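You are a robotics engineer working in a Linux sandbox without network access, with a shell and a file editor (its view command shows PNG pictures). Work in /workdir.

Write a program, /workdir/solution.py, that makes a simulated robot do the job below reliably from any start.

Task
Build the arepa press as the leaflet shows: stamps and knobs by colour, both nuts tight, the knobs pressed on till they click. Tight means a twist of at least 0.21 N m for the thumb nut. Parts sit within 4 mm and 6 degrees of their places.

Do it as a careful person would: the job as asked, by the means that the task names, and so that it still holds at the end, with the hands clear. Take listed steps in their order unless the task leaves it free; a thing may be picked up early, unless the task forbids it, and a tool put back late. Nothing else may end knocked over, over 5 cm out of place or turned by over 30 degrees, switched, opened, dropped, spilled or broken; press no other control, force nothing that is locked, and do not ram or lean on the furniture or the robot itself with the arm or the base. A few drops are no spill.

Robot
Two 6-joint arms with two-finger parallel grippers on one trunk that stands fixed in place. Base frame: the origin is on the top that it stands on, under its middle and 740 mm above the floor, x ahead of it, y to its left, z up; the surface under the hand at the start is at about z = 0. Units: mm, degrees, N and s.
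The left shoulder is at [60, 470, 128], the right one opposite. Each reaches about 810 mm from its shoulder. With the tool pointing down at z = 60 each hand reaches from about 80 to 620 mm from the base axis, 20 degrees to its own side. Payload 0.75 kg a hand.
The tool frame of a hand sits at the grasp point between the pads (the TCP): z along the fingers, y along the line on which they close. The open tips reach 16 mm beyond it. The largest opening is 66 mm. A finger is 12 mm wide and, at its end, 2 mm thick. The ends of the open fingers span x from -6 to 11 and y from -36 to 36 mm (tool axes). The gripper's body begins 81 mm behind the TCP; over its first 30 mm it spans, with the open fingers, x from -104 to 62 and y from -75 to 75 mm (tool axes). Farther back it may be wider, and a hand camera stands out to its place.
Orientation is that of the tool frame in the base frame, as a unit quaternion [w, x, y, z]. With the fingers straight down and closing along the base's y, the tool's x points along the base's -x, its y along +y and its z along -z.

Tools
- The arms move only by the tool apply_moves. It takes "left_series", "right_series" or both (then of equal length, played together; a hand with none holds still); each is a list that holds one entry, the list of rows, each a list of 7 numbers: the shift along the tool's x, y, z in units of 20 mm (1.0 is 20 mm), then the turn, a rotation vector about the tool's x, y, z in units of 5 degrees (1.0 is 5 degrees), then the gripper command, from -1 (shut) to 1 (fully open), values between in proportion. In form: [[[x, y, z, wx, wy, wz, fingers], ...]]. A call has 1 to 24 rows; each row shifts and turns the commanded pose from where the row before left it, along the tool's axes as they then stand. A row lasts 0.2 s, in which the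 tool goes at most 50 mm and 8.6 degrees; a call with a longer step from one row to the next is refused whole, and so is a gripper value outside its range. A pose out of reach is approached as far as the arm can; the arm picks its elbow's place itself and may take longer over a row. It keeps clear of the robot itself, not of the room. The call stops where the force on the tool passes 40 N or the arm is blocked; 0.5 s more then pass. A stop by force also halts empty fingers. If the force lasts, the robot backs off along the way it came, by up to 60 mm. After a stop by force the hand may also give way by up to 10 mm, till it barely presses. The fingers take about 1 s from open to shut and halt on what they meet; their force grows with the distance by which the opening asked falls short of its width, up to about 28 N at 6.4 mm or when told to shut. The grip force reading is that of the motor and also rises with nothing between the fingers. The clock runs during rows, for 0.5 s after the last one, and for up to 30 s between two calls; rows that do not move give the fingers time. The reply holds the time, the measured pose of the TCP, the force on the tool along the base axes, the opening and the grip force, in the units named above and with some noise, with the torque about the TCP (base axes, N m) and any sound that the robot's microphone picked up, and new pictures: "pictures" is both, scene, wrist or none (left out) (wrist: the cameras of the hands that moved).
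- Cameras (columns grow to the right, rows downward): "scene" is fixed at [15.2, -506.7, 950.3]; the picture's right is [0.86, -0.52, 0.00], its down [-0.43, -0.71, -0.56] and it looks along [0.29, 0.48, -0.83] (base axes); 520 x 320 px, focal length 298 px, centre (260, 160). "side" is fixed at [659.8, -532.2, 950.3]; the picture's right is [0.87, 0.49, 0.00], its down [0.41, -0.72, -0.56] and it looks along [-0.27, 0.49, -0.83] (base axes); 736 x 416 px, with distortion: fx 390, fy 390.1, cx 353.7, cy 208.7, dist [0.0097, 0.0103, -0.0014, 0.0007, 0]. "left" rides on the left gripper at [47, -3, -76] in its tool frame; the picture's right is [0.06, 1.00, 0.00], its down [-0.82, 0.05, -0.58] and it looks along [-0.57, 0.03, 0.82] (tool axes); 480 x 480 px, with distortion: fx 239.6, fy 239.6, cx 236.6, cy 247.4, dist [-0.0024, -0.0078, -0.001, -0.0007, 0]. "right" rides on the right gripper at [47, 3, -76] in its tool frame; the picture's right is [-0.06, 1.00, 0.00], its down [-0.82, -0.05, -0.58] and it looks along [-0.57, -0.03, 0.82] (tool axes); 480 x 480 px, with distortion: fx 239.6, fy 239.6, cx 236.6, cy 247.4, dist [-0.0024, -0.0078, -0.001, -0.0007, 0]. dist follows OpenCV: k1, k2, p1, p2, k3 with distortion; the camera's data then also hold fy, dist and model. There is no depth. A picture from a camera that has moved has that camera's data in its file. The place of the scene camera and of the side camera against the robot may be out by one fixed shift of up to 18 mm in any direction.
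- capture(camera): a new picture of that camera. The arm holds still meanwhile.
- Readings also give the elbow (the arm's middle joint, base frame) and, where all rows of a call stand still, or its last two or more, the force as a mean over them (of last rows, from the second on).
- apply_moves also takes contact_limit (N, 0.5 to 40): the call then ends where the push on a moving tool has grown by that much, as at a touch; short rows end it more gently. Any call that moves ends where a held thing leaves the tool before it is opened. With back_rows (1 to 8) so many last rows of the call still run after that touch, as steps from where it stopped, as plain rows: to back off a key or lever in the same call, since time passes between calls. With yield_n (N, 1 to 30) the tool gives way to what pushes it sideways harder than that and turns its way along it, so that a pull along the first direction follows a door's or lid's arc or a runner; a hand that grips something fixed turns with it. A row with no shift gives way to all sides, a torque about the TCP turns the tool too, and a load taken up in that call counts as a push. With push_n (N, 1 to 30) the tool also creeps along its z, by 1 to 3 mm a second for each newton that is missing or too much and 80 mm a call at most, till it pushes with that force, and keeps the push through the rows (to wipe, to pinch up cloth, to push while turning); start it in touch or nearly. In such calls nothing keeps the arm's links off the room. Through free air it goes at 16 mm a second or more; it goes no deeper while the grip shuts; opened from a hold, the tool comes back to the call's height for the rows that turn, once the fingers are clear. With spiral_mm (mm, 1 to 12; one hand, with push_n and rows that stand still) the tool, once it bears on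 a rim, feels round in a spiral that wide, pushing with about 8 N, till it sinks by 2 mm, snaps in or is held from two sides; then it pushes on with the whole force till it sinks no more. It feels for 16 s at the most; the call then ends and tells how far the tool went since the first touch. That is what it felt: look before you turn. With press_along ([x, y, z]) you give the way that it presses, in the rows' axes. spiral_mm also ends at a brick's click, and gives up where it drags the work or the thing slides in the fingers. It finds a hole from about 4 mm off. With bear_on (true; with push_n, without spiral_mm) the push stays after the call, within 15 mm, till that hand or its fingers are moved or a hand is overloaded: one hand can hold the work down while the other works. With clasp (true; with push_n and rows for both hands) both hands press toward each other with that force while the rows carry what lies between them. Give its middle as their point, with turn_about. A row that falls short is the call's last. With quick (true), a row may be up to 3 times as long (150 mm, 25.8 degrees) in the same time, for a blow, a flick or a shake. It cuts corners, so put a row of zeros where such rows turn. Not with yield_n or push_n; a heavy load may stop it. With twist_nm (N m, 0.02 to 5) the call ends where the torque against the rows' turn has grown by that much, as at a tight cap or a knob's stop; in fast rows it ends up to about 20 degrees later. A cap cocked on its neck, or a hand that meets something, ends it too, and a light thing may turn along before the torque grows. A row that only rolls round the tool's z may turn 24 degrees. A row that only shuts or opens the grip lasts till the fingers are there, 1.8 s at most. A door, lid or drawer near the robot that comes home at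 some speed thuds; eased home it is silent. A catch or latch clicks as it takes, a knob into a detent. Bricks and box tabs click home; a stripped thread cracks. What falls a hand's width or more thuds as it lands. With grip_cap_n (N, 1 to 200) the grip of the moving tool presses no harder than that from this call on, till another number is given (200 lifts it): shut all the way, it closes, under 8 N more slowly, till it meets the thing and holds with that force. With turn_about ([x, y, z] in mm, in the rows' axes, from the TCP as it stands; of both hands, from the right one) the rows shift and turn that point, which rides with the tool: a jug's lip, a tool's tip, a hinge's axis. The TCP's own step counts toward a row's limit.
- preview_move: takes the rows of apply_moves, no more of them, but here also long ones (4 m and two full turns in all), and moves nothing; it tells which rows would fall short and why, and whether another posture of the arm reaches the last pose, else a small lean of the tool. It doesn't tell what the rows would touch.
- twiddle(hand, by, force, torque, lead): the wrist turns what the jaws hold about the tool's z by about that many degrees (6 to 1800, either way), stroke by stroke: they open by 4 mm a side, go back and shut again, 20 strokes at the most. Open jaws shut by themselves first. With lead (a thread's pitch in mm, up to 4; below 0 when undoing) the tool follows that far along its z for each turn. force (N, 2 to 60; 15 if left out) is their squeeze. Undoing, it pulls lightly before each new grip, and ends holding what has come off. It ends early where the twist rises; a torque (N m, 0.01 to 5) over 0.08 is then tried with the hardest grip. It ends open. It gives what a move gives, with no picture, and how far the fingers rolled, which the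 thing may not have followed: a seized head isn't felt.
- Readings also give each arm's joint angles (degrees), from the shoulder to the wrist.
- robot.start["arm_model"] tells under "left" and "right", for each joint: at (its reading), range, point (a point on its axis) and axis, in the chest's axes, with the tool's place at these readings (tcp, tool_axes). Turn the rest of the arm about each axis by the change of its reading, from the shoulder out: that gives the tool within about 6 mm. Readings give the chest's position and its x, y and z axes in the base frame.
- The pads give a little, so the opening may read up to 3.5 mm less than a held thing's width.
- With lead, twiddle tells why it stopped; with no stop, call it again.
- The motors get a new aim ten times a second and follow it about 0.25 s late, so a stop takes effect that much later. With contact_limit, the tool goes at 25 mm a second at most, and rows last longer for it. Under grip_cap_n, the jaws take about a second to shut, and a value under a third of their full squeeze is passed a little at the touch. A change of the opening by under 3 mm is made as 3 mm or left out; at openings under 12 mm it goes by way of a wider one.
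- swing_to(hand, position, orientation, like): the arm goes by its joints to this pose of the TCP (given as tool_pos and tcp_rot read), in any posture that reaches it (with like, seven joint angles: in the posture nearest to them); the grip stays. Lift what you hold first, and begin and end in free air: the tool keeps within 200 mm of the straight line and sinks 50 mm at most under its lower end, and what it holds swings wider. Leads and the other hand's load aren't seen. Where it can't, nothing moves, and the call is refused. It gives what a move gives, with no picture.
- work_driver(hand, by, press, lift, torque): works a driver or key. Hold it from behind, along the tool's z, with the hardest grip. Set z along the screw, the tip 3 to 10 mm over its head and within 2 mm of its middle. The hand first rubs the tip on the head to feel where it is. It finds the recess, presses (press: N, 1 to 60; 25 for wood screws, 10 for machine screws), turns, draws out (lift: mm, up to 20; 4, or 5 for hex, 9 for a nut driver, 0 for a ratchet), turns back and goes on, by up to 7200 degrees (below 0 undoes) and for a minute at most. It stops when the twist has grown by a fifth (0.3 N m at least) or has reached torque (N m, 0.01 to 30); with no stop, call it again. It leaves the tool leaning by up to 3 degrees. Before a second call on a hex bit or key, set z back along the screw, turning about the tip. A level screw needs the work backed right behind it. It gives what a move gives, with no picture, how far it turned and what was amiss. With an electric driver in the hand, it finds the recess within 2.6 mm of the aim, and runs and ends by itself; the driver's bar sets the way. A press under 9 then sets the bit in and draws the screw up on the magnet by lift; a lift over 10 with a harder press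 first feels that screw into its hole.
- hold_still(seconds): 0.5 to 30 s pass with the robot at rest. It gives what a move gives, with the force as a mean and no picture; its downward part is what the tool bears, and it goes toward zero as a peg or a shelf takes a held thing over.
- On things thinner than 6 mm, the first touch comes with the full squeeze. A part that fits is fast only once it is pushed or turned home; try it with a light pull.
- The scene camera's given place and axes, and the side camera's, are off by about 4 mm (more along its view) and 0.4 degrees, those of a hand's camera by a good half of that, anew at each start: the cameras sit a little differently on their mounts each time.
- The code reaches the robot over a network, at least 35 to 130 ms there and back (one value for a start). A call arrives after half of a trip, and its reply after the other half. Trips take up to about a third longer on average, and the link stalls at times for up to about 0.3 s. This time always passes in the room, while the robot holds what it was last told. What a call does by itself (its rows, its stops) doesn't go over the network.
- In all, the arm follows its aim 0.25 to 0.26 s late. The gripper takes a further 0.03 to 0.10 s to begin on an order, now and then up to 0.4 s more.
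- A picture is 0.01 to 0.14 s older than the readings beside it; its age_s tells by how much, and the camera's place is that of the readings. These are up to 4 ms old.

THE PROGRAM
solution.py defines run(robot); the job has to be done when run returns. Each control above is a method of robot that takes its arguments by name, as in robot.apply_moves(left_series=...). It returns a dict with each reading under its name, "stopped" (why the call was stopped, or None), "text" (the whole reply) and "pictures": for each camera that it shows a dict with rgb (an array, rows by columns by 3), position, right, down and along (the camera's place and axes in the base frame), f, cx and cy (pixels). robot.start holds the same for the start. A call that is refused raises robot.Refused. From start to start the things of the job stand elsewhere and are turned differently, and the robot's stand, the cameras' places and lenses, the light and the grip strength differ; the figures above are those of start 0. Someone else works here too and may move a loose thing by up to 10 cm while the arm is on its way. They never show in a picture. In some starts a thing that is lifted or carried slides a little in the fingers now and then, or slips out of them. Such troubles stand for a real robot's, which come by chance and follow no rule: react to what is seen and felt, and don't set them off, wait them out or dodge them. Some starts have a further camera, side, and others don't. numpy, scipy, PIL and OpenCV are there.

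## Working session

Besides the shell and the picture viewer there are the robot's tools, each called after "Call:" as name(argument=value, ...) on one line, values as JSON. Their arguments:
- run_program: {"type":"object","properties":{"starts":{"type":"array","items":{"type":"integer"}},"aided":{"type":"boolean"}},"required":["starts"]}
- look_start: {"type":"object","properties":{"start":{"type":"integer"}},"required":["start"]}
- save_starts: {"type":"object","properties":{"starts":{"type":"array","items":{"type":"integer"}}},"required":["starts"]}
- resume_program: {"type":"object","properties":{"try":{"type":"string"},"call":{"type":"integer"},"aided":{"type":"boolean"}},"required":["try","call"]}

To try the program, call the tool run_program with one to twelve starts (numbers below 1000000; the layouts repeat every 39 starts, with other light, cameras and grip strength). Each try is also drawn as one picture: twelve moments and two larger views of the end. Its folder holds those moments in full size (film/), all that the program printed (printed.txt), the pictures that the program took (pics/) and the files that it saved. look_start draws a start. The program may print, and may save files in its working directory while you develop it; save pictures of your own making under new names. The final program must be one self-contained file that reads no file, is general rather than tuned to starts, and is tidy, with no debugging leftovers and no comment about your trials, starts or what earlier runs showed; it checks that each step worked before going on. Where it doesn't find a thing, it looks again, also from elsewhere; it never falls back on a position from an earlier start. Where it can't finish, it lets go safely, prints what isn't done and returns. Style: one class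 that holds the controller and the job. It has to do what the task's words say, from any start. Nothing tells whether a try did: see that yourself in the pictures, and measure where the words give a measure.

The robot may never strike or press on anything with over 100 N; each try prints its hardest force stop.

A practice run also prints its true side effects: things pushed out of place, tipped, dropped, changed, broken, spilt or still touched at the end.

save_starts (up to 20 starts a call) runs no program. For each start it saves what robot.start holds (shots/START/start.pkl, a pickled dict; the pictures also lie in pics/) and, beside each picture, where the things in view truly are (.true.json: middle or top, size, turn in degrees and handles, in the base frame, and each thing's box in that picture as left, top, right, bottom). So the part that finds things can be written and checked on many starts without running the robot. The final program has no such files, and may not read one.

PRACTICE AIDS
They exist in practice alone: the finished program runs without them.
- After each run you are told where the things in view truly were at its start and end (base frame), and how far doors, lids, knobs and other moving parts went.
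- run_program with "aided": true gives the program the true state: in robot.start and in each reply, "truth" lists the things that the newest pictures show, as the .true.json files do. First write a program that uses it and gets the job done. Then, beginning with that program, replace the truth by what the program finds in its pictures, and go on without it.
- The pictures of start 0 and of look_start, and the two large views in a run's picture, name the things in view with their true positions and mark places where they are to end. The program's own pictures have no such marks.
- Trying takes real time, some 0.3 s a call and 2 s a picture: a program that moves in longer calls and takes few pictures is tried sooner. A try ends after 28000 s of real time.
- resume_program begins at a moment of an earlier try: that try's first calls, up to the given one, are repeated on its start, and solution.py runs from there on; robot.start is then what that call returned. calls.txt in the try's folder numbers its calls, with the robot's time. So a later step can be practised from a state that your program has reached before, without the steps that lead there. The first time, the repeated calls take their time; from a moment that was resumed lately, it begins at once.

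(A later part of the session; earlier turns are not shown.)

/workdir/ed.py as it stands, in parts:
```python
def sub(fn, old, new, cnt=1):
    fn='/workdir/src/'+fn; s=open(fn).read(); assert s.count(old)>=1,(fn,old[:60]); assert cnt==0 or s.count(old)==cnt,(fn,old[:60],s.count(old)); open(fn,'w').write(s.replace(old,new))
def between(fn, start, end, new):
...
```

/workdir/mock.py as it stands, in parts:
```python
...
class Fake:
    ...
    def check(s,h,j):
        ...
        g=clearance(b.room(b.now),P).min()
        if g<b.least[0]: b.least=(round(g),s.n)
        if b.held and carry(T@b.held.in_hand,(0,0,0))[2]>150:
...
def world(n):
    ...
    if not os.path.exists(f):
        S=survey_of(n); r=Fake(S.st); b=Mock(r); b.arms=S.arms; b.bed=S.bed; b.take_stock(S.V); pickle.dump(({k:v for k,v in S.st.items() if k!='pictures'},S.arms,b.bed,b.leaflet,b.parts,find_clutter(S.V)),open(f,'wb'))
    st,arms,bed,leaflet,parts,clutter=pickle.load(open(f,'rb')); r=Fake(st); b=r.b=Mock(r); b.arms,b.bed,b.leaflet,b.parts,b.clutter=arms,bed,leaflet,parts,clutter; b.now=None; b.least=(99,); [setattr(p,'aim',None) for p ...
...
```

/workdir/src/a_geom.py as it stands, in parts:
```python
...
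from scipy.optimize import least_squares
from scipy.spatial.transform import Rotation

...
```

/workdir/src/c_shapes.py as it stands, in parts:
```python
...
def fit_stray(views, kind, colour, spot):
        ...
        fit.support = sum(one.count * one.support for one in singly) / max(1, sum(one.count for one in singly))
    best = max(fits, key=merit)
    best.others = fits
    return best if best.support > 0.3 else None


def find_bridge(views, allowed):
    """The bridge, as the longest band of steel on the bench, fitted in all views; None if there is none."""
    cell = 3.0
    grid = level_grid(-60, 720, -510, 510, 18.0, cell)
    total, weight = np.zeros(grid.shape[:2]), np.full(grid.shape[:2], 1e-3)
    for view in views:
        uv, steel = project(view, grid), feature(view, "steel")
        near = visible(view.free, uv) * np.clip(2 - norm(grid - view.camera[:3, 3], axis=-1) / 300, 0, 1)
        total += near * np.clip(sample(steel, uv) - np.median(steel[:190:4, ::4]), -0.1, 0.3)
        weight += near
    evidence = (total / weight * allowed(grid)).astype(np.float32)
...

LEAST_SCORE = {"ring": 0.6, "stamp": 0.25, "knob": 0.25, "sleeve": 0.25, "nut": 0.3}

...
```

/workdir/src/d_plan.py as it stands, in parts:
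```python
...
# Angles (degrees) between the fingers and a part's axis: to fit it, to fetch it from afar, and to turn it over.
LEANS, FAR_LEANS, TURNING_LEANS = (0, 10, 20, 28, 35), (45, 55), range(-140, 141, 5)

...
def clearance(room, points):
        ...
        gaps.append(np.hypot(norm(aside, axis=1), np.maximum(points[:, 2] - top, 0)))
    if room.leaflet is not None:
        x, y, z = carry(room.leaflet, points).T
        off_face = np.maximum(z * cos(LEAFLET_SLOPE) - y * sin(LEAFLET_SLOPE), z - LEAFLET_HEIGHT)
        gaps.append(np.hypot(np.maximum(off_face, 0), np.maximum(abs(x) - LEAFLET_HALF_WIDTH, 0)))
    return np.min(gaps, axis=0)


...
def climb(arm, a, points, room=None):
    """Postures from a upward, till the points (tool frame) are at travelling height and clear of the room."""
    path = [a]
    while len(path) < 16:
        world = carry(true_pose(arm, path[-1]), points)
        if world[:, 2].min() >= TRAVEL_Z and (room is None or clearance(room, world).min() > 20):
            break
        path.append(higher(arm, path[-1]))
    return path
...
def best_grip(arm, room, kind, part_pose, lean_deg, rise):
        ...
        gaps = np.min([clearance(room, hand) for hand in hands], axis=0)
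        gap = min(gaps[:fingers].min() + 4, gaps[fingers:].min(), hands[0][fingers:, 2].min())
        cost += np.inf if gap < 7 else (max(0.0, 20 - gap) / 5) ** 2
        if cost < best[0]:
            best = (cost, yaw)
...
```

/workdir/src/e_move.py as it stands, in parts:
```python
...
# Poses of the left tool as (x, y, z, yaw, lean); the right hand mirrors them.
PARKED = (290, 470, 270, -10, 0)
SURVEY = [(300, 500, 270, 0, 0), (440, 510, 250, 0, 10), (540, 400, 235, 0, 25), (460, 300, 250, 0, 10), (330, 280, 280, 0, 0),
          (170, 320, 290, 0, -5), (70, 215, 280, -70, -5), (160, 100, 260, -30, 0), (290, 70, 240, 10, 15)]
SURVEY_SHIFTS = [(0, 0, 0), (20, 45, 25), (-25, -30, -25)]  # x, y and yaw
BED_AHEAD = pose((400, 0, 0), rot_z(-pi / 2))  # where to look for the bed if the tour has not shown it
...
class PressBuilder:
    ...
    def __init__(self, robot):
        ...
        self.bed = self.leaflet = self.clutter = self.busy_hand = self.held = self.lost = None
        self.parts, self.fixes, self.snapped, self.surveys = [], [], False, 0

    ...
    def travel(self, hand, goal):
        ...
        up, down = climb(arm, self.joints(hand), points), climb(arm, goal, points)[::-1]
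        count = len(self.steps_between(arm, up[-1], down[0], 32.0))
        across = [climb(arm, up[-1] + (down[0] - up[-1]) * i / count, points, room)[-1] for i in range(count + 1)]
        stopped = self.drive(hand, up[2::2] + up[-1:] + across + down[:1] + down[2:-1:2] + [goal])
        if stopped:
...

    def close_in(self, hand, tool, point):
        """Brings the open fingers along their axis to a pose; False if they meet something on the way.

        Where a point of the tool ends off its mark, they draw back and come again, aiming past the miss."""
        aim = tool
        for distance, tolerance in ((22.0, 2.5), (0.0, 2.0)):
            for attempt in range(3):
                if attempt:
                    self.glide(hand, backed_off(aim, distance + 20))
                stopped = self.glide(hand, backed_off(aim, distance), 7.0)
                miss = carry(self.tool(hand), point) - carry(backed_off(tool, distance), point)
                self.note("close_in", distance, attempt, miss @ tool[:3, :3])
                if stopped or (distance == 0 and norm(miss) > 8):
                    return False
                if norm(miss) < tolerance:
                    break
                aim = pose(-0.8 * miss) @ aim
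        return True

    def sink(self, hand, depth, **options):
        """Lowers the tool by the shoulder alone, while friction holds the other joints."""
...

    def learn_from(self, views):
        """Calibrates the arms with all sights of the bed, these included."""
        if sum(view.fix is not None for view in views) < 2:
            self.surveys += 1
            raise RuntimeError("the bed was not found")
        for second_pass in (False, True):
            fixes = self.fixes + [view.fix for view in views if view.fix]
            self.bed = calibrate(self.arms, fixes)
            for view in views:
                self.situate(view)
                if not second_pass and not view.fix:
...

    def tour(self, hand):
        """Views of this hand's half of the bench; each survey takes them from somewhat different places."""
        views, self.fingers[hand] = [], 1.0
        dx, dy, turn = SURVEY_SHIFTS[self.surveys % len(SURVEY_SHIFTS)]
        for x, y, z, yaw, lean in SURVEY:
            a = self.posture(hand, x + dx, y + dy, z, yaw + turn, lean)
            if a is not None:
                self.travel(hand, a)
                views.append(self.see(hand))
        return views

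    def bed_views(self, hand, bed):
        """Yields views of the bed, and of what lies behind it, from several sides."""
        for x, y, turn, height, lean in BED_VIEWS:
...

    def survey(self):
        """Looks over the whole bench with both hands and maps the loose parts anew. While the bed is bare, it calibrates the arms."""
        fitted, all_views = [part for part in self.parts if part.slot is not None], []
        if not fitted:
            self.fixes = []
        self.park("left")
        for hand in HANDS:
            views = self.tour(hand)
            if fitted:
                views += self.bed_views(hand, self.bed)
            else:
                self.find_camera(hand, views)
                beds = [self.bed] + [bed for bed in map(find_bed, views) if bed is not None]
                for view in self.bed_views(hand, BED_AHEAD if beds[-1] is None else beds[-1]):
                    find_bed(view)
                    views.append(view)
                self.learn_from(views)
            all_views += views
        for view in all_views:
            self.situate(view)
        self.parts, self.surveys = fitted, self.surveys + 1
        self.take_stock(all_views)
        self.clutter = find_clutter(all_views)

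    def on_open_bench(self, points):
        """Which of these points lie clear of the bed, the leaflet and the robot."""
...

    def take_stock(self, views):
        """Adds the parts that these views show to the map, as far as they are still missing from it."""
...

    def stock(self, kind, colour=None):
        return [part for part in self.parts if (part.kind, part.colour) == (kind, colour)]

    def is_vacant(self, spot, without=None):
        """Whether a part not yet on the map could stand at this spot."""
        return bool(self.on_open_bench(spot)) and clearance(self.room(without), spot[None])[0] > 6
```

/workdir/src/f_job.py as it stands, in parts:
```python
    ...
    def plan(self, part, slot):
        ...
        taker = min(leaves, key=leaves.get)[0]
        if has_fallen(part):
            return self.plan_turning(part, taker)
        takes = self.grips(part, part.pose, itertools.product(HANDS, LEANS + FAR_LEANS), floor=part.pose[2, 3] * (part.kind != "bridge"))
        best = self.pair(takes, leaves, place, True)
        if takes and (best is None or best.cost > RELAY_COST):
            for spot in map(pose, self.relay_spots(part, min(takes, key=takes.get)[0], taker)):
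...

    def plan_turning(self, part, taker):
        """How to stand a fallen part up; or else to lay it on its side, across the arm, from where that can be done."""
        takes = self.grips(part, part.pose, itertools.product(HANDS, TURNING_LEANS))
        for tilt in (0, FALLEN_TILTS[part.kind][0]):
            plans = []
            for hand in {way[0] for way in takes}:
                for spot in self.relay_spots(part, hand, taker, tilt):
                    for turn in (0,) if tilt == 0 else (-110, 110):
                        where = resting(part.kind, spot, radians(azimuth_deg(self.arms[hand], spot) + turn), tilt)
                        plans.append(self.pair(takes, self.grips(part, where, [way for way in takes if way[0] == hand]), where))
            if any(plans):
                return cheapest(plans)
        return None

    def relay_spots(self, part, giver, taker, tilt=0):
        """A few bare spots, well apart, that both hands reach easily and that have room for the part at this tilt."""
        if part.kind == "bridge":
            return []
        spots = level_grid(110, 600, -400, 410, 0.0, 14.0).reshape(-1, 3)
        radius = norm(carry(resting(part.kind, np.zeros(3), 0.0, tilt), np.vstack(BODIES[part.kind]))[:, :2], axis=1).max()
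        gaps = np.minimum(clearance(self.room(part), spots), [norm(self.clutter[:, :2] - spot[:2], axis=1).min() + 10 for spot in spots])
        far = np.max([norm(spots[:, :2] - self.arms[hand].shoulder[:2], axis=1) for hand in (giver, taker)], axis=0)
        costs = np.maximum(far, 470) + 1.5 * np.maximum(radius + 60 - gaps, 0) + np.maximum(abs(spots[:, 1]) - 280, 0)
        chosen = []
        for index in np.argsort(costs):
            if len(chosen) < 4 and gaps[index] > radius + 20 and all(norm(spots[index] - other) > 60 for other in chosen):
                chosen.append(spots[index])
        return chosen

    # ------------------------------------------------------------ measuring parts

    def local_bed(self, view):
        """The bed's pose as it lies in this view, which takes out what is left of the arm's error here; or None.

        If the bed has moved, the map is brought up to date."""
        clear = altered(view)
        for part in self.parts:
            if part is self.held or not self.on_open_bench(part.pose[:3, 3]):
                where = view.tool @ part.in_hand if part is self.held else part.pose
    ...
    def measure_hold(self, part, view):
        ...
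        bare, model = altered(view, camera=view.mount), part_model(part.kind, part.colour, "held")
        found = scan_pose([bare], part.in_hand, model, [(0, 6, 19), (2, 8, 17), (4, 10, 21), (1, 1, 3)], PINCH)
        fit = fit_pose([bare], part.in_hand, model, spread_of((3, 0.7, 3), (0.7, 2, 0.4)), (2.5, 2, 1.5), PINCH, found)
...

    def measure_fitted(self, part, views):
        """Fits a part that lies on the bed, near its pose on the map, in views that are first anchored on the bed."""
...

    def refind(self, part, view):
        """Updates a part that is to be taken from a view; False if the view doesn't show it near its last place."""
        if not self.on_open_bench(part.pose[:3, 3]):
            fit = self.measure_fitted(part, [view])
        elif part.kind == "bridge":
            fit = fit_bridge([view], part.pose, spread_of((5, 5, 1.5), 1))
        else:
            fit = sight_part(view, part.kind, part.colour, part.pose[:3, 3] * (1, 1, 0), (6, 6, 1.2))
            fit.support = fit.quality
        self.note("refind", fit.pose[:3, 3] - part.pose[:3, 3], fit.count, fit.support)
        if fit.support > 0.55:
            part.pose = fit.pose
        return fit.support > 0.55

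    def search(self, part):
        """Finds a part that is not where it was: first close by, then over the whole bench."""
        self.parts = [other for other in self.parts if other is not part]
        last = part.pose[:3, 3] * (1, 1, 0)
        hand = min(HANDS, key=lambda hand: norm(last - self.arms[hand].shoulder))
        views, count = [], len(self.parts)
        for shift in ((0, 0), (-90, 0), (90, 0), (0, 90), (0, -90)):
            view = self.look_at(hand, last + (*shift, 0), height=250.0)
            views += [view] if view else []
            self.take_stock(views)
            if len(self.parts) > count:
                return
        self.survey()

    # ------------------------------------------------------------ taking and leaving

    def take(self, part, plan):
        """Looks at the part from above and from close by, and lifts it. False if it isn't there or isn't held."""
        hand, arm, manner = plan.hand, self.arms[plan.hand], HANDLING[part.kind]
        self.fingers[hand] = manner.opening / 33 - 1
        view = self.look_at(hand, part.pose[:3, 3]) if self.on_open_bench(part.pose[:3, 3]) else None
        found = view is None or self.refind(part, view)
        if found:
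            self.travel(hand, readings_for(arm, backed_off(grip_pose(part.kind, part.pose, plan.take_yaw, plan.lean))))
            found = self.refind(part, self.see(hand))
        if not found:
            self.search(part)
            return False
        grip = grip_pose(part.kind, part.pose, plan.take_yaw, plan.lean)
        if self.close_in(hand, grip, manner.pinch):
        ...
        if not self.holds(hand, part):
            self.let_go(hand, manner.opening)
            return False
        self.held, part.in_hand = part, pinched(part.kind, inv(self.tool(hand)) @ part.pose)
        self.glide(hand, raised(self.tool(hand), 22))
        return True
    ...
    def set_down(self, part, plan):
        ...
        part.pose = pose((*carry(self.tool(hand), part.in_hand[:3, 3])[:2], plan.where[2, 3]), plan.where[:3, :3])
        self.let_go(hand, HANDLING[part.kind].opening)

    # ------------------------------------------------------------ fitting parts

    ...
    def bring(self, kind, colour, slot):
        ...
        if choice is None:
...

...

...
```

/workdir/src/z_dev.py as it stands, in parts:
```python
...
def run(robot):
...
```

```bash
cd /workdir && python - <<'E'
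import sys; sys.path.insert(0,'/workdir')
from ed import *
c='c_shapes.py'; f='f_job.py'; e='e_move.py'; d='d_plan.py'
sub(c,'''    best = max(fits, key=merit)
    best.others = fits
    return best if best.support > 0.3 else None
''','''    best = max(fits, key=merit)
    best.pose = settled(kind, best.pose)
    return best if best.support > 0.5 else None


def settled(kind, T):
    """A seen pose with its y axis level; if it is near one in which the part rests on the bench, that one."""
    if kind == "sleeve" and T[2, 2] < 0:
        T = T @ pose(UP * PROFILES[kind][0][-1][1], rot_x(pi))
    yaw, tilt, body = atan2(T[1, 2], T[0, 2]), tilt_deg(T), carry(T, np.vstack(BODIES[kind]))
    rest = min((0,) + FALLEN_TILTS[kind], key=lambda rest: abs(rest - tilt))
    if body[:, 2].min() < 6 and abs(rest - tilt) < (35 if kind == "nut" else 12):
        return resting(kind, (body.min(0) + body.max(0)) * (0.5, 0.5, 0), yaw, rest)
    return pose(T[:3, 3], rot_z(yaw) @ rot_y(radians(tilt)))
''')
sub(d,'''        gap = min(gaps[:fingers].min() + 4, gaps[fingers:].min(), hands[0][fingers:, 2].min())
        cost += np.inf if gap < 7 else (max(0.0, 20 - gap) / 5) ** 2
''','''        body_gap = min(gaps[fingers:].min(), hands[0][fingers:, 2].min())
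        cost += np.inf if body_gap < 7 else (max(0.0, 20 - min(body_gap, gaps[:fingers].min() + 4)) / 5) ** 2 + 10 * (gaps < 3).sum()
''')
between(e,'    def close_in(','    def sink(','''    def close_in(self, hand, tool, point):
        """Brings the open fingers along their axis to a pose; False if they meet something on the way.

        Where a point of the tool ends off its mark, they draw back and come again, aiming past the miss."""
        aim = tool
        for distance, tolerance in ((22.0, 3.5), (0.0, 2.8)):
            for attempt in range(2):
                if attempt:
                    self.glide(hand, backed_off(aim, distance + 20))
                stopped = self.glide(hand, backed_off(aim, distance), 7.0)
                miss = carry(self.tool(hand), point) - carry(backed_off(tool, distance), point)
                self.note("close_in", distance, attempt, miss @ tool[:3, :3])
                if stopped or (distance == 0 and norm(miss) > 8):
                    return False
                if norm(miss) < tolerance:
                    break
                aim = pose(-0.6 * miss) @ aim
        return True

''')
between(e,'    def tour(','    def bed_views(','''    def tour(self, hand):
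        """Views of this hand's half of the bench; each tour takes them from somewhat different places."""
        views, self.fingers[hand] = [], 1.0
        dx, dy, turn = TOUR_SHIFTS[self.tours[hand] % len(TOUR_SHIFTS)]
        self.tours[hand] += 1
        for x, y, z, yaw, lean in TOUR:
            a = self.posture(hand, x + dx, y + dy, z, yaw + turn, lean)
            if a is not None:
                self.travel(hand, a)
                views.append(self.see(hand))
        return views

''')
sub(e,'SURVEY_SHIFTS =','TOUR_SHIFTS ='); sub(e,'SURVEY = [','TOUR = ['); sub(e,'          (170, 320, 290','        (170, 320, 290')
sub(e,'self.parts, self.fixes, self.snapped, self.surveys = [], [], False, 0','self.parts, self.snapped, self.tours = [], False, {hand: 0 for hand in HANDS}')
between(e,'    def learn_from(','    def tour(','''    def learn_from(self, views):
        """Calibrates the arms with the sights of the bed in these views, and with those that show once that is done."""
        for second_pass in (False, True):
            self.bed = calibrate(self.arms, [view.fix for view in views if view.fix])
            for view in views:
                self.situate(view)
                if not second_pass and not view.fix:
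                    fit_bed(view, self.bed, spread_of(4, 1), 8)

''')
between(e,'    def survey(','    def on_open_bench(','''    def survey(self):
        """Looks over the whole bench with both hands, calibrates them on the bed, and maps what stands there."""
        all_views = []
        self.park("left")
        for hand in HANDS:
            for _ in TOUR_SHIFTS:
                views = self.tour(hand)
                self.find_camera(hand, views)
                beds = [BED_AHEAD if self.bed is None else self.bed] + [bed for bed in map(find_bed, views) if bed is not None]
                for view in self.bed_views(hand, beds[-1]):
                    find_bed(view)
                    views.append(view)
                if sum(view.fix is not None for view in views) >= 2:
                    break
            else:
                raise RuntimeError("the bed was not found")
            all_views += views
            self.learn_from(all_views)
        self.leaflet, self.clutter = find_leaflet(all_views, self.bed), find_clutter(all_views)
        self.take_stock(all_views, KIT)

''')
between(e,'    def take_stock(','    def stock(','''    def take_stock(self, views, wanted):
        """Maps the upright parts that these views show, as far as those wanted (kind, colour, number) are still missing."""
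        for kind, colour, number in wanted:
            if kind == "bridge":
                fit = find_bridge(views, self.on_open_bench)
                self.parts += [new_part(kind, colour, fit.pose)] if fit else []
                continue
            for score, spot in find_round_parts(views, kind, colour, self.is_vacant):
                if score > LEAST_SCORE[kind] and len(self.stock(kind, colour)) < number and self.is_vacant(spot):
                    self.parts.append(new_part(kind, colour, pose(spot)))

''')
sub(e,'''    def is_vacant(self, spot, without=None):''','''    def is_vacant(self, spot):''')
sub(e,'''clearance(self.room(without), spot[None])[0] > 6''','''clearance(self.room(), spot[None])[0] > 6''')
sub(c,'''LEAST_SCORE = {''','''KIT = ([("bridge", None, 1)] + [(kind, colour, 1) for kind in ("stamp", "knob") for colour in COLOURS]
       + [("ring", None, 4), ("sleeve", None, 2), ("nut", None, 2)])
LEAST_SCORE = {''')
between(f,'    def refind(','    # ------------------------------------------------------------ taking','''    def refind(self, part, view):
        """Updates a part that is to be taken from a view; False if the view doesn't show it near its last place."""
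        if self.is_at_place(part):
            fit = self.measure_fitted(part, [view])
        elif part.kind == "bridge":
            fit = fit_bridge([view], part.pose, spread_of((5, 5, 1.5), 1))
        elif tilt_deg(part.pose) > 5 or part.pose[2, 3] > 6:
            model, middle = part_model(part.kind, part.colour, "fallen"), carry(part.pose, np.vstack(BODIES[part.kind])).mean(0)
            found = scan_pose([view], part.pose, model, [(0, 7, 11), (1, 7, 11), (5, 12, 9)], middle)
            fit = fit_pose([view], part.pose, model, spread_of((6, 6, 1.2), (0.3, 0.3, 10)), (4, 3, 2), middle, found)
        else:
            fit = sight_part(view, part.kind, part.colour, part.pose[:3, 3] * (1, 1, 0), (6, 6, 1.2))
            fit.support = fit.quality
        self.note("refind", fit.pose[:3, 3] - part.pose[:3, 3], fit.count, fit.support)
        if fit.support > 0.55:
            part.pose = fit.pose
        return fit.support > 0.55

    def is_at_place(self, part):
        return part.aim is not None and norm((part.pose - self.place_of(part.kind, part.aim))[:2, 3]) < 15

    # ------------------------------------------------------------ searching

    def nearest_hand(self, spot):
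        return min(HANDS, key=lambda hand: norm(spot - self.arms[hand].shoulder))

    def unmapped(self, view):
        """The view with the parts on the map, the bed's labels and the leaflet covered."""
        clear = altered(view)
        things = [carry(part.pose, body) for part in self.parts for body in BODIES[part.kind]]
        things += [carry(self.bed, points) for _, points, _ in BED_EDGES[:4]]
        things += [] if self.leaflet is None else [carry(self.leaflet, LEAFLET_EDGES[-1][1])]
        for points in things:
            cover(clear.free, view, points, 4)
        return clear

    def inspect(self, kind, colour, spot):
        """Looks at a spot from close by and from three sides; maps the part if it lies there, whichever way up."""
        hand, views = self.nearest_hand(spot), []
        for height, (turn, lean) in itertools.product((140.0, 200.0), ((0, 0), (50, 30), (-50, 30), (25, 25), (-25, 25))):
            view = self.look_at(hand, spot, turn_deg=turn, height=height, least_lean=lean) if len(views) < 3 else None
            views += [self.unmapped(view)] if view else []
        fit = fit_stray(views, kind, colour, spot)
        self.note("inspect", kind, colour, spot, len(views), *([fit.count, fit.support, fit.pose[:3, 3], tilt_deg(fit.pose)] if fit else []))
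        self.parts += [new_part(kind, colour, fit.pose)] if fit else []

    def search_views(self, last):
        """Yields more and more views: round the spot where a part was last seen, if any, and then of the whole bench."""
        views = []
        for shift in () if last is None else ((0, 0), (-130, 0), (130, 0), (-40, 170), (-40, -170)):
            spot = last * (1, 1, 0) + (*shift, 0)
            view = self.look_at(self.nearest_hand(spot), spot, height=260.0)
            if view:
                views.append(self.unmapped(view))
                yield views
        for hand in sorted(HANDS, key=lambda hand: hand != self.busy_hand):
            views += map(self.unmapped, self.tour(hand) + list(self.bed_views(hand, self.bed)))
            yield views

    def search(self, kind, colour, missed=None):
        """Looks for one more part of this kind; if given, it is the one missed at its place on the map."""
        self.parts = [part for part in self.parts if part is not missed]
        self.fingers.update({hand: 1.0 for hand in HANDS})
        number, tried = len(self.stock(kind, colour)) + 1, []
        for views in self.search_views(missed and missed.pose[:3, 3]):
            if kind in ("ring", "bridge"):
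                self.take_stock(views, [(kind, colour, number)])
            else:
                for spot in [spot for spot in stray_spots(views, kind, colour) if all(norm(spot - other) > 30 for other in tried)][:4]:
                    if len(self.stock(kind, colour)) < number:
                        tried.append(spot)
                        self.inspect(kind, colour, spot)
            if len(self.stock(kind, colour)) == number:
                return

''')
sub(f,'''        view = self.look_at(hand, part.pose[:3, 3]) if self.on_open_bench(part.pose[:3, 3]) else None''','''        view = None if self.is_at_place(part) else self.look_at(hand, carry(part.pose, UP * 15))''')
sub(f,'''            self.search(part)
            return False
        grip =''','''            self.search(part.kind, part.colour, part)
            return False
        grip =''')
sub(f,'''            self.let_go(hand, manner.opening)
            return False
        self.held,''','''            self.let_go(hand, manner.opening)
            self.search(part.kind, part.colour, part)
            return False
        self.held,''')
sub(f,'''        if done is None:
            self.search(part)''','''        if done is None:
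            self.search(part.kind, part.colour, part)''')
sub(f,'''                    part, self.lost = self.lost, None
                    self.search(part)
''','''                    part, self.lost = self.lost, None
                    self.search(kind, colour, part)
''')
sub(f,'''        if choice is None:
            self.survey()
            return None
''','''        if choice is None:
            self.search(kind, colour, next((part for part in self.stock(kind, colour) if part.slot is None), None))
            return None
''')
sub(f,'''    def build(self):
''','''    def build(self):
        self.survey()
''')
sub(f,'''            if part is self.held or not self.on_open_bench(part.pose[:3, 3]):''','''            if part is self.held or not self.on_open_bench(part.pose[:3, 3]):''')
z='z_dev.py'
sub(z,"b.note('found',len(b.parts),b.leaflet is not None,len(b.fixes))","b.note('found',len(b.parts),b.leaflet is not None,np.abs(b.arms['left'].misses).mean())")
sub(z,"b.surveys=1;","b.tours={h:1 for h in HANDS};")
E
grep -n "fixes\|surveys\|SURVEY" src/*.py | cut -c1-150
```

```text
src/c_shapes.py:370:def calibrate(arms, fixes):
src/c_shapes.py:381:        for fix, weight in zip(fixes, trust):
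src/c_shapes.py:386:    middle = np.median([true_pose(arms[fix.hand], fix.joints) @ fix.mount @ inv(fix.camera_in_bed) for fix in fixes], axis=0)
src/c_shapes.py:388:    trust = np.ones(len(fixes))
src/c_shapes.py:391:        left = misses(x, np.ones(len(fixes)))[2 * count:].reshape(-1, 6)
```

```bash
cd /workdir && python - <<'E'
import sys; sys.path.insert(0,'/workdir')
from ed import *
f='f_job.py'
sub(f,'''            self.let_go(hand, manner.opening)
            self.search(part.kind, part.colour, part)
''','''            self.let_go(hand, manner.opening)
            if not self.is_at_place(part):
                self.search(part.kind, part.colour, part)
''')
between(f,'''        found = scan_pose([bare], part.in_hand''','    def measure_fitted(','''        for wide in (1, 2.2):
            ways = [(0, 6 * wide, 19), (2, 8 * wide, 17), (4, 10 * wide, 21), (1, 1, 3)]
            spread = spread_of((3 * wide, 0.7, 3 * wide), (0.7, 2 * wide, 0.4))
            fit = fit_pose([bare], part.in_hand, model, spread, (2.5, 2, 1.5), PINCH, scan_pose([bare], part.in_hand, model, ways, PINCH))
            self.note("hold", fit.count, fit.support, step_between(part.in_hand, fit.pose, PINCH) * [1, 1, 1, 57, 57, 57])
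            if fit.support > 0.5:
                part.in_hand = fit.pose
                return

''')
E
cat > tmp/dropexp.py <<'E'

def AFTER(b):
    import random
    global STEP
    rnd=random.Random(int(b.bed[0,3]*10))
    K=lambda k:[p for p in b.parts if p.kind==k]
    todo=K('stamp')[:2]+K('sleeve')+K('nut')+K('knob')[1:]+K('ring')[:1]+K('bridge')
    for k,part in enumerate(todo):
      STEP=100+k; kind,col=part.kind,part.colour
      if not any(p is part for p in b.parts): continue
      try:
        takes=b.grips(part,part.pose,itertools.product(HANDS,LEANS+FAR_LEANS))
        if not takes: b.note('RESULT no take',part.kind); continue
        hand,lean=min(takes,key=takes.get); plan=SimpleNamespace(hand=hand,lean=lean,take_yaw=takes[hand,lean][1])
        b.note('FIRST',part.kind,part.colour,part.pose[:3,3],hand,lean)
        if not b.take(part,plan): b.note('RESULT first take failed',kind); continue
        b.glide(hand,raised(b.tool(hand),70))
        if kind=='nut':
            T=b.tool(hand); goal=readings_for(b.arms[hand],nudged(T,np.r_[0,0,0,T[:3,1]*radians(rnd.choice([35,50]))],T[:3,3]))
            if reach_cost(b.arms[hand],goal)<np.inf: b.drive(hand,[goal])
        part.pose=b.tool(hand)@part.in_hand; b.note('RELEASE',part.pose[:3,3])
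        b.held=None; b.lost=part; b.set_fingers(hand,66)
      except RuntimeError as e: b.note('TROUBLE',e)
      old=[p for p in b.parts if p is not part]; t0=b.reply['time_s']; story=[]
      for r in range(6):
        try:
            b.free_hand()
            if b.lost: p,b.lost=b.lost,None; b.search(kind,col,p)
            new=[p for p in b.stock(kind,col) if not any(p is o for o in old)]
            if not new: story.append('notfound'); break
            p=new[0]; story.append(round(tilt_deg(p.pose)))
            if not has_fallen(p):
                v=b.look_at(b.nearest_hand(p.pose[:3,3]),p.pose[:3,3])
                if v and not b.refind(p,v): story.append('unseen'); b.search(kind,col,p); continue
                break
            plan=b.plan_turning(p,b.nearest_hand(p.pose[:3,3]))
            if not plan: story.append('noplan'); break
            b.note('PLAN',p.pose[:3,3],plan.hand,plan.lean,plan.take_yaw,plan.cost,plan.where[:3,3],tilt_deg(plan.where))
            if b.take(p,plan): b.set_down(p,plan)
            else: story.append('missed')
        except RuntimeError as e: b.note('TROUBLE',e); story.append('trouble')
      tr=[(t['tilt'],t['centre']) for t in b.robot.truth if kind in t['name'] and (col or '') in t['name'] and (not new or norm(t['centre'][:2]-new[0].pose[:2,3])<40)]
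      b.note('RESULT',kind,col,story,tr,round(b.reply['time_s']-t0))
    b.park(b.busy_hand)
E
./mk "LAST=0" "$(cat tmp/dropexp.py)"; cat > m2.py <<'E'
from mock import *
import random
rnd=random.Random(1)
for n in map(int,sys.argv[1:]):
  for kind in ('stamp','sleeve','nut','knob'):
   for tilt in FALLEN_TILTS[kind]:
    r,b=world(n); b.park('left'); b.park('right'); p=[p for p in b.parts if p.kind==kind][rnd.randrange(2)]
    p.pose=resting(kind,p.pose[:3,3]*(1,1,0),rnd.uniform(0,6.28),tilt); out=[]; t0=time.time()
    for k in range(3):
        if not has_fallen(p): break
        plan=b.plan_turning(p,'left')
        if not plan: out.append('NOPLAN %s'%p.pose[:2,3]); break
        out.append(f'{plan.hand[0]}{plan.lean}:{plan.cost:.0f}>{tilt_deg(plan.where):.0f}')
        try: b.take(p,plan); b.set_down(p,plan)
        except Exception as e: out.append(repr(e)+traceback.format_exc()[-400:]); break
    print(n,kind,tilt,*out,b.least,round(time.time()-t0),end=' | ')
  print()
E
(python m2.py 0 1 2 3 > tmp/o1 2>&1 & python m2.py 4 5 6 7 > tmp/o2 2>&1; wait); cat tmp/o1 tmp/o2
```

```text
Traceback (most recent call last):
  File "/workdir/m2.py", line 1, in <module>
    from mock import *
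  File "/workdir/mock.py", line 1, in <module>
    from dv import *
  File "/workdir/dv.py", line 5, in <module>
    np.set_printoptions(suppress=True,precision=2,linewidth=200)
    ^^
NameError: name 'np' is not defined
4 stamp 101 r-110:1>101 r-55:16>0 (19, 10, 'load') 3 | 4 sleeve 90 l-40:14>0 (21, 7) 1 | 4 nut 90 r-40:11>0 (13, 8) 5 | 4 nut 180 r-130:11>90 r-95:2>90 r-95:2>90 (16, 34) 14 | 4 knob 76 l80:4>76 l-85:2>76 l35:8>0 (20, 7) 14 | 4 knob 180 NOPLAN [475.43 114.68] (87, 0) 2 | 
5 stamp 101 l-105:1>101 l-55:15>0 (20, 25) 6 | 5 sleeve 90 l-55:20>0 (5, 8) 3 | 5 nut 90 r50:14>0 (15, 9) 4 | 5 nut 180 r-135:17>90 r-95:2>90 r-95:2>90 (6, 7) 12 | 5 knob 76 l80:3>76 r35:7>0 (24, 26) 13 | 5 knob 180 NOPLAN [532.68 232.89] (99,) 2 | 
6 stamp 101 r-110:3>101 r-55:20>0 (6, 23) 5 | 6 sleeve 90 l-50:15>0 (12, 8) 3 | 6 nut 90 l-115:12>90 l-95:2>90 l55:19>0 (10, 47) 9 | 6 nut 180 NOPLAN [ 524.73 -118.85] (99,) 2 | 6 knob 76 r-40:7>0 (16, 13) 4 | 6 knob 180 NOPLAN [ 645.16 -340.91] (99,) 1 | 
7 stamp 101 r-50:16>0 (16, 14) 2 | 7 sleeve 90 r-115:11>90 r45:16>0 (0, 21) 6 | 7 nut 90 l125:12>90 l-95:2>90 l55:18>0 (15, 7) 9 | 7 nut 180 NOPLAN [ 541.87 -124.5 ] (99,) 1 | 7 knob 76 r40:8>0 (12, 13) 5 | 7 knob 180 NOPLAN [ 503.05 -509.4 ] (99,) 1 | 
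```

```bash
cd /workdir && python - <<'E'
import sys; sys.path.insert(0,'/workdir')
from ed import *
s=open('dv.py').read().split('\n'); s[3]="import os; _F=f'/workdir/tmp/all{os.getpid()%4}.py'; _S=''.join(open(f).read() for f in sorted(glob.glob('/workdir/src/[a-f]_*.py'))); open(_F,'w').write(_S); exec(compile(_S,_F,'exec'))"; open('dv.py','w').write('\n'.join(s))
f='f_job.py'
between(f,'    def plan_turning(','    # ------------------------------------------------------------ measuring','''    def plan_turning(self, part, taker):
        """How to stand a fallen part up; or else to lay it on its side, or to move it as it lies, so that the next stage goes."""
        tilts = (0, max(90, FALLEN_TILTS[part.kind][0]), 180)
        for stage, tilt in enumerate(tilts):
            for plan in self.turnings(part, part.pose, tilt, taker)[:6]:
                if stage == 0 or self.turnings(part, settled(part.kind, plan.where), tilts[stage - 1], taker):
                    return plan
        return None

    def turnings(self, part, start, tilt, taker):
        """The ways to leave a part, taken from the start pose, at this tilt on a bare spot; the cheapest first."""
        takes, plans = self.grips(part, start, itertools.product(HANDS, TURNING_LEANS)), []
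        for hand in {way[0] for way in takes}:
            for spot in self.relay_spots(part, hand, taker, tilt, 130.0, 7):
                for turn in (-110, 110) if tilt % 180 else (0,):
                    where = resting(part.kind, spot, radians(azimuth_deg(self.arms[hand], spot) + turn), tilt)
                    plans.append(self.pair(takes, self.grips(part, where, [way for way in takes if way[0] == hand]), where))
        return sorted(filter(None, plans), key=lambda plan: plan.cost)

    def relay_spots(self, part, giver, taker, tilt=0, elbow_room=60.0, count=4):
        """A few bare spots, well apart, that both hands reach easily and that have room for the part at this tilt."""
        if part.kind == "bridge":
            return []
        spots = level_grid(110, 620, -440, 450, 0.0, 14.0).reshape(-1, 3)
        radius = norm(carry(resting(part.kind, np.zeros(3), 0.0, tilt), np.vstack(BODIES[part.kind]))[:, :2], axis=1).max()
        gaps, bare = clearance(self.room(part), spots), KDTree(self.clutter[:, :2]).query(spots[:, :2])[0] + 10
        far = np.max([norm(spots[:, :2] - self.arms[hand].shoulder[:2], axis=1) for hand in (giver, taker)], axis=0)
        costs = np.maximum(far, 470) + 1.5 * np.maximum(radius + elbow_room - gaps, 0)
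        chosen = []
        for index in np.argsort(costs):
            if len(chosen) < count and min(gaps[index], bare[index]) > radius + 20:
                chosen += [spots[index]] * all(norm(spots[index] - other) > 70 for other in chosen)
        return chosen

''')
sub('a_geom.py','from scipy.spatial.transform import Rotation','from scipy.spatial import KDTree\nfrom scipy.spatial.transform import Rotation')
sub('d_plan.py','range(-140, 141, 5)','range(-175, 181, 5)')
sub('c_shapes.py','(35 if kind == "nut" else 12)','(35 if kind == "nut" else 16)')
sub(f,'''        self.let_go(hand, HANDLING[part.kind].opening)

    # ---''','''        if has_fallen(part):
            part.pose = settled(part.kind, part.pose)
        self.let_go(hand, HANDLING[part.kind].opening)

    # ---''')
sub('e_move.py','''        self.leaflet, self.clutter = find_leaflet(all_views, self.bed), find_clutter(all_views)
        self.take_stock(all_views, KIT)
''','''        self.leaflet, clutter = find_leaflet(all_views, self.bed), find_clutter(all_views)
        self.take_stock(all_views, KIT)
        self.clutter = clutter[clearance(make_room(None, None, [part for part in self.parts if part.kind != "bridge"]), clutter) > 30]
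''')
s=open('mock.py').read().replace("b.take_stock(S.V);","b.leaflet=find_leaflet(S.V,b.bed); b.take_stock(S.V,KIT); C=find_clutter(S.V); C=C[clearance(make_room(None,None,[p for p in b.parts if p.kind!='bridge']),C)>30];").replace("b.parts,find_clutter(S.V))","b.parts,C)"); open('mock.py','w').write(s)
E
rm tmp/world*.pkl; (python m2.py 0 1 2 3 > tmp/o1 2>&1 & sleep 2; python m2.py 4 5 6 7 > tmp/o2 2>&1; wait); cat tmp/o1 tmp/o2
```

```text
0 stamp 101 r-105:1>101 r-55:15>0 (27, 30) 6 | 0 sleeve 90 r-105:11>90 r50:9>0 (0, 27) 11 | 0 nut 90 l-135:26>90 l55:24>0 (7, 9) 13 | 0 nut 180 l-130:9>90 l55:24>0 (7, 20) 17 | 0 knob 76 l85:3>90 l35:6>0 (20, 8) 22 | 0 knob 180 l-130:11>90 l40:13>0 (7, 22) 20 | 
1 stamp 101 l-105:1>101 l-55:15>0 (22, 24) 7 | 1 sleeve 90 l-50:117>0 (0, 7) 4 | 1 nut 90 l-110:8>90 l45:15>0 (10, 25) 24 | 1 nut 180 l145:54>90 l50:12>0 (2, 9) 28 | 1 knob 76 l90:3>90 l35:6>0 (15, 7) 24 | 1 knob 180 l-135:14>90 l30:11>0 (10, 26) 30 | 
2 stamp 101 r115:4>101 r-55:18>0 (11, 24) 5 | 2 sleeve 90 l-100:2>90 l-50:13>0 (17, 20) 15 | 2 nut 90 r-40:14>0 (7, 7) 8 | 2 nut 180 r-125:18>90 r50:12>0 (0, 28) 26 | 2 knob 76 r-85:1>90 r-40:8>0 (16, 23) 38 | 2 knob 180 r145:15>90 r35:7>0 (0, 28) 23 | 
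3 stamp 101 r-50:16>0 (26, 16) 2 | 3 sleeve 90 l85:2>90 l50:11>0 (19, 7) 10 | 3 nut 90 r-95:2>90 r-45:20>0 (8, 23) 14 | 3 nut 180 l-130:11>90 l50:11>0 (20, 8) 24 | 3 knob 76 r-40:11>0 (18, 17) 6 | 3 knob 180 r-125:18>90 r40:7>0 (14, 31) 22 | 
4 stamp 101 r-110:1>101 r-55:15>0 (19, 10, 'load') 4 | 4 sleeve 90 l-40:14>0 (21, 7) 2 | 4 nut 90 r-40:11>0 (14, 8) 7 | 4 nut 180 r-125:19>90 r55:22>0 (3, 23) 20 | 4 knob 76 l80:3>90 l35:6>0 (20, 7) 24 | 4 knob 180 l-130:11>90 l35:6>0 (23, 8) 25 | 
5 stamp 101 l-105:1>101 l-55:15>0 (38, 7) 10 | 5 sleeve 90 l-55:19>0 (5, 8) 3 | 5 nut 90 r50:14>0 (14, 8) 6 | 5 nut 180 r-135:16>90 r50:14>0 (6, 7) 17 | 5 knob 76 l80:2>90 l35:6>0 (30, 17) 21 | 5 knob 180 l-135:12>90 l35:6>0 (27, 9) 25 | 
6 stamp 101 r-110:3>101 r-55:16>0 (29, 23) 9 | 6 sleeve 90 l-50:15>0 (12, 8) 4 | 6 nut 90 l-115:12>90 l50:15>0 (11, 9) 18 | 6 nut 180 r-170:1>180 l-135:12>90 l50:15>0 (11, 41) 43 | 6 knob 76 r-40:7>0 (17, 5) 6 | 6 knob 180 r-125:20>90 r55:15>0 (0, 17) 34 | 
7 stamp 101 r-50:16>0 (14, 16) 2 | 7 sleeve 90 r-115:11>90 r50:9>0 (0, 28) 11 | 7 nut 90 l125:12>90 l-40:12>0 (16, 8) 18 | 7 nut 180 r145:21>90 r50:10>0 (0, 29) 23 | 7 knob 76 r45:7>0 (38, 17) 9 | 7 knob 180 r-130:12>90 r-45:10>0 (9, 28) 19 | 
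```

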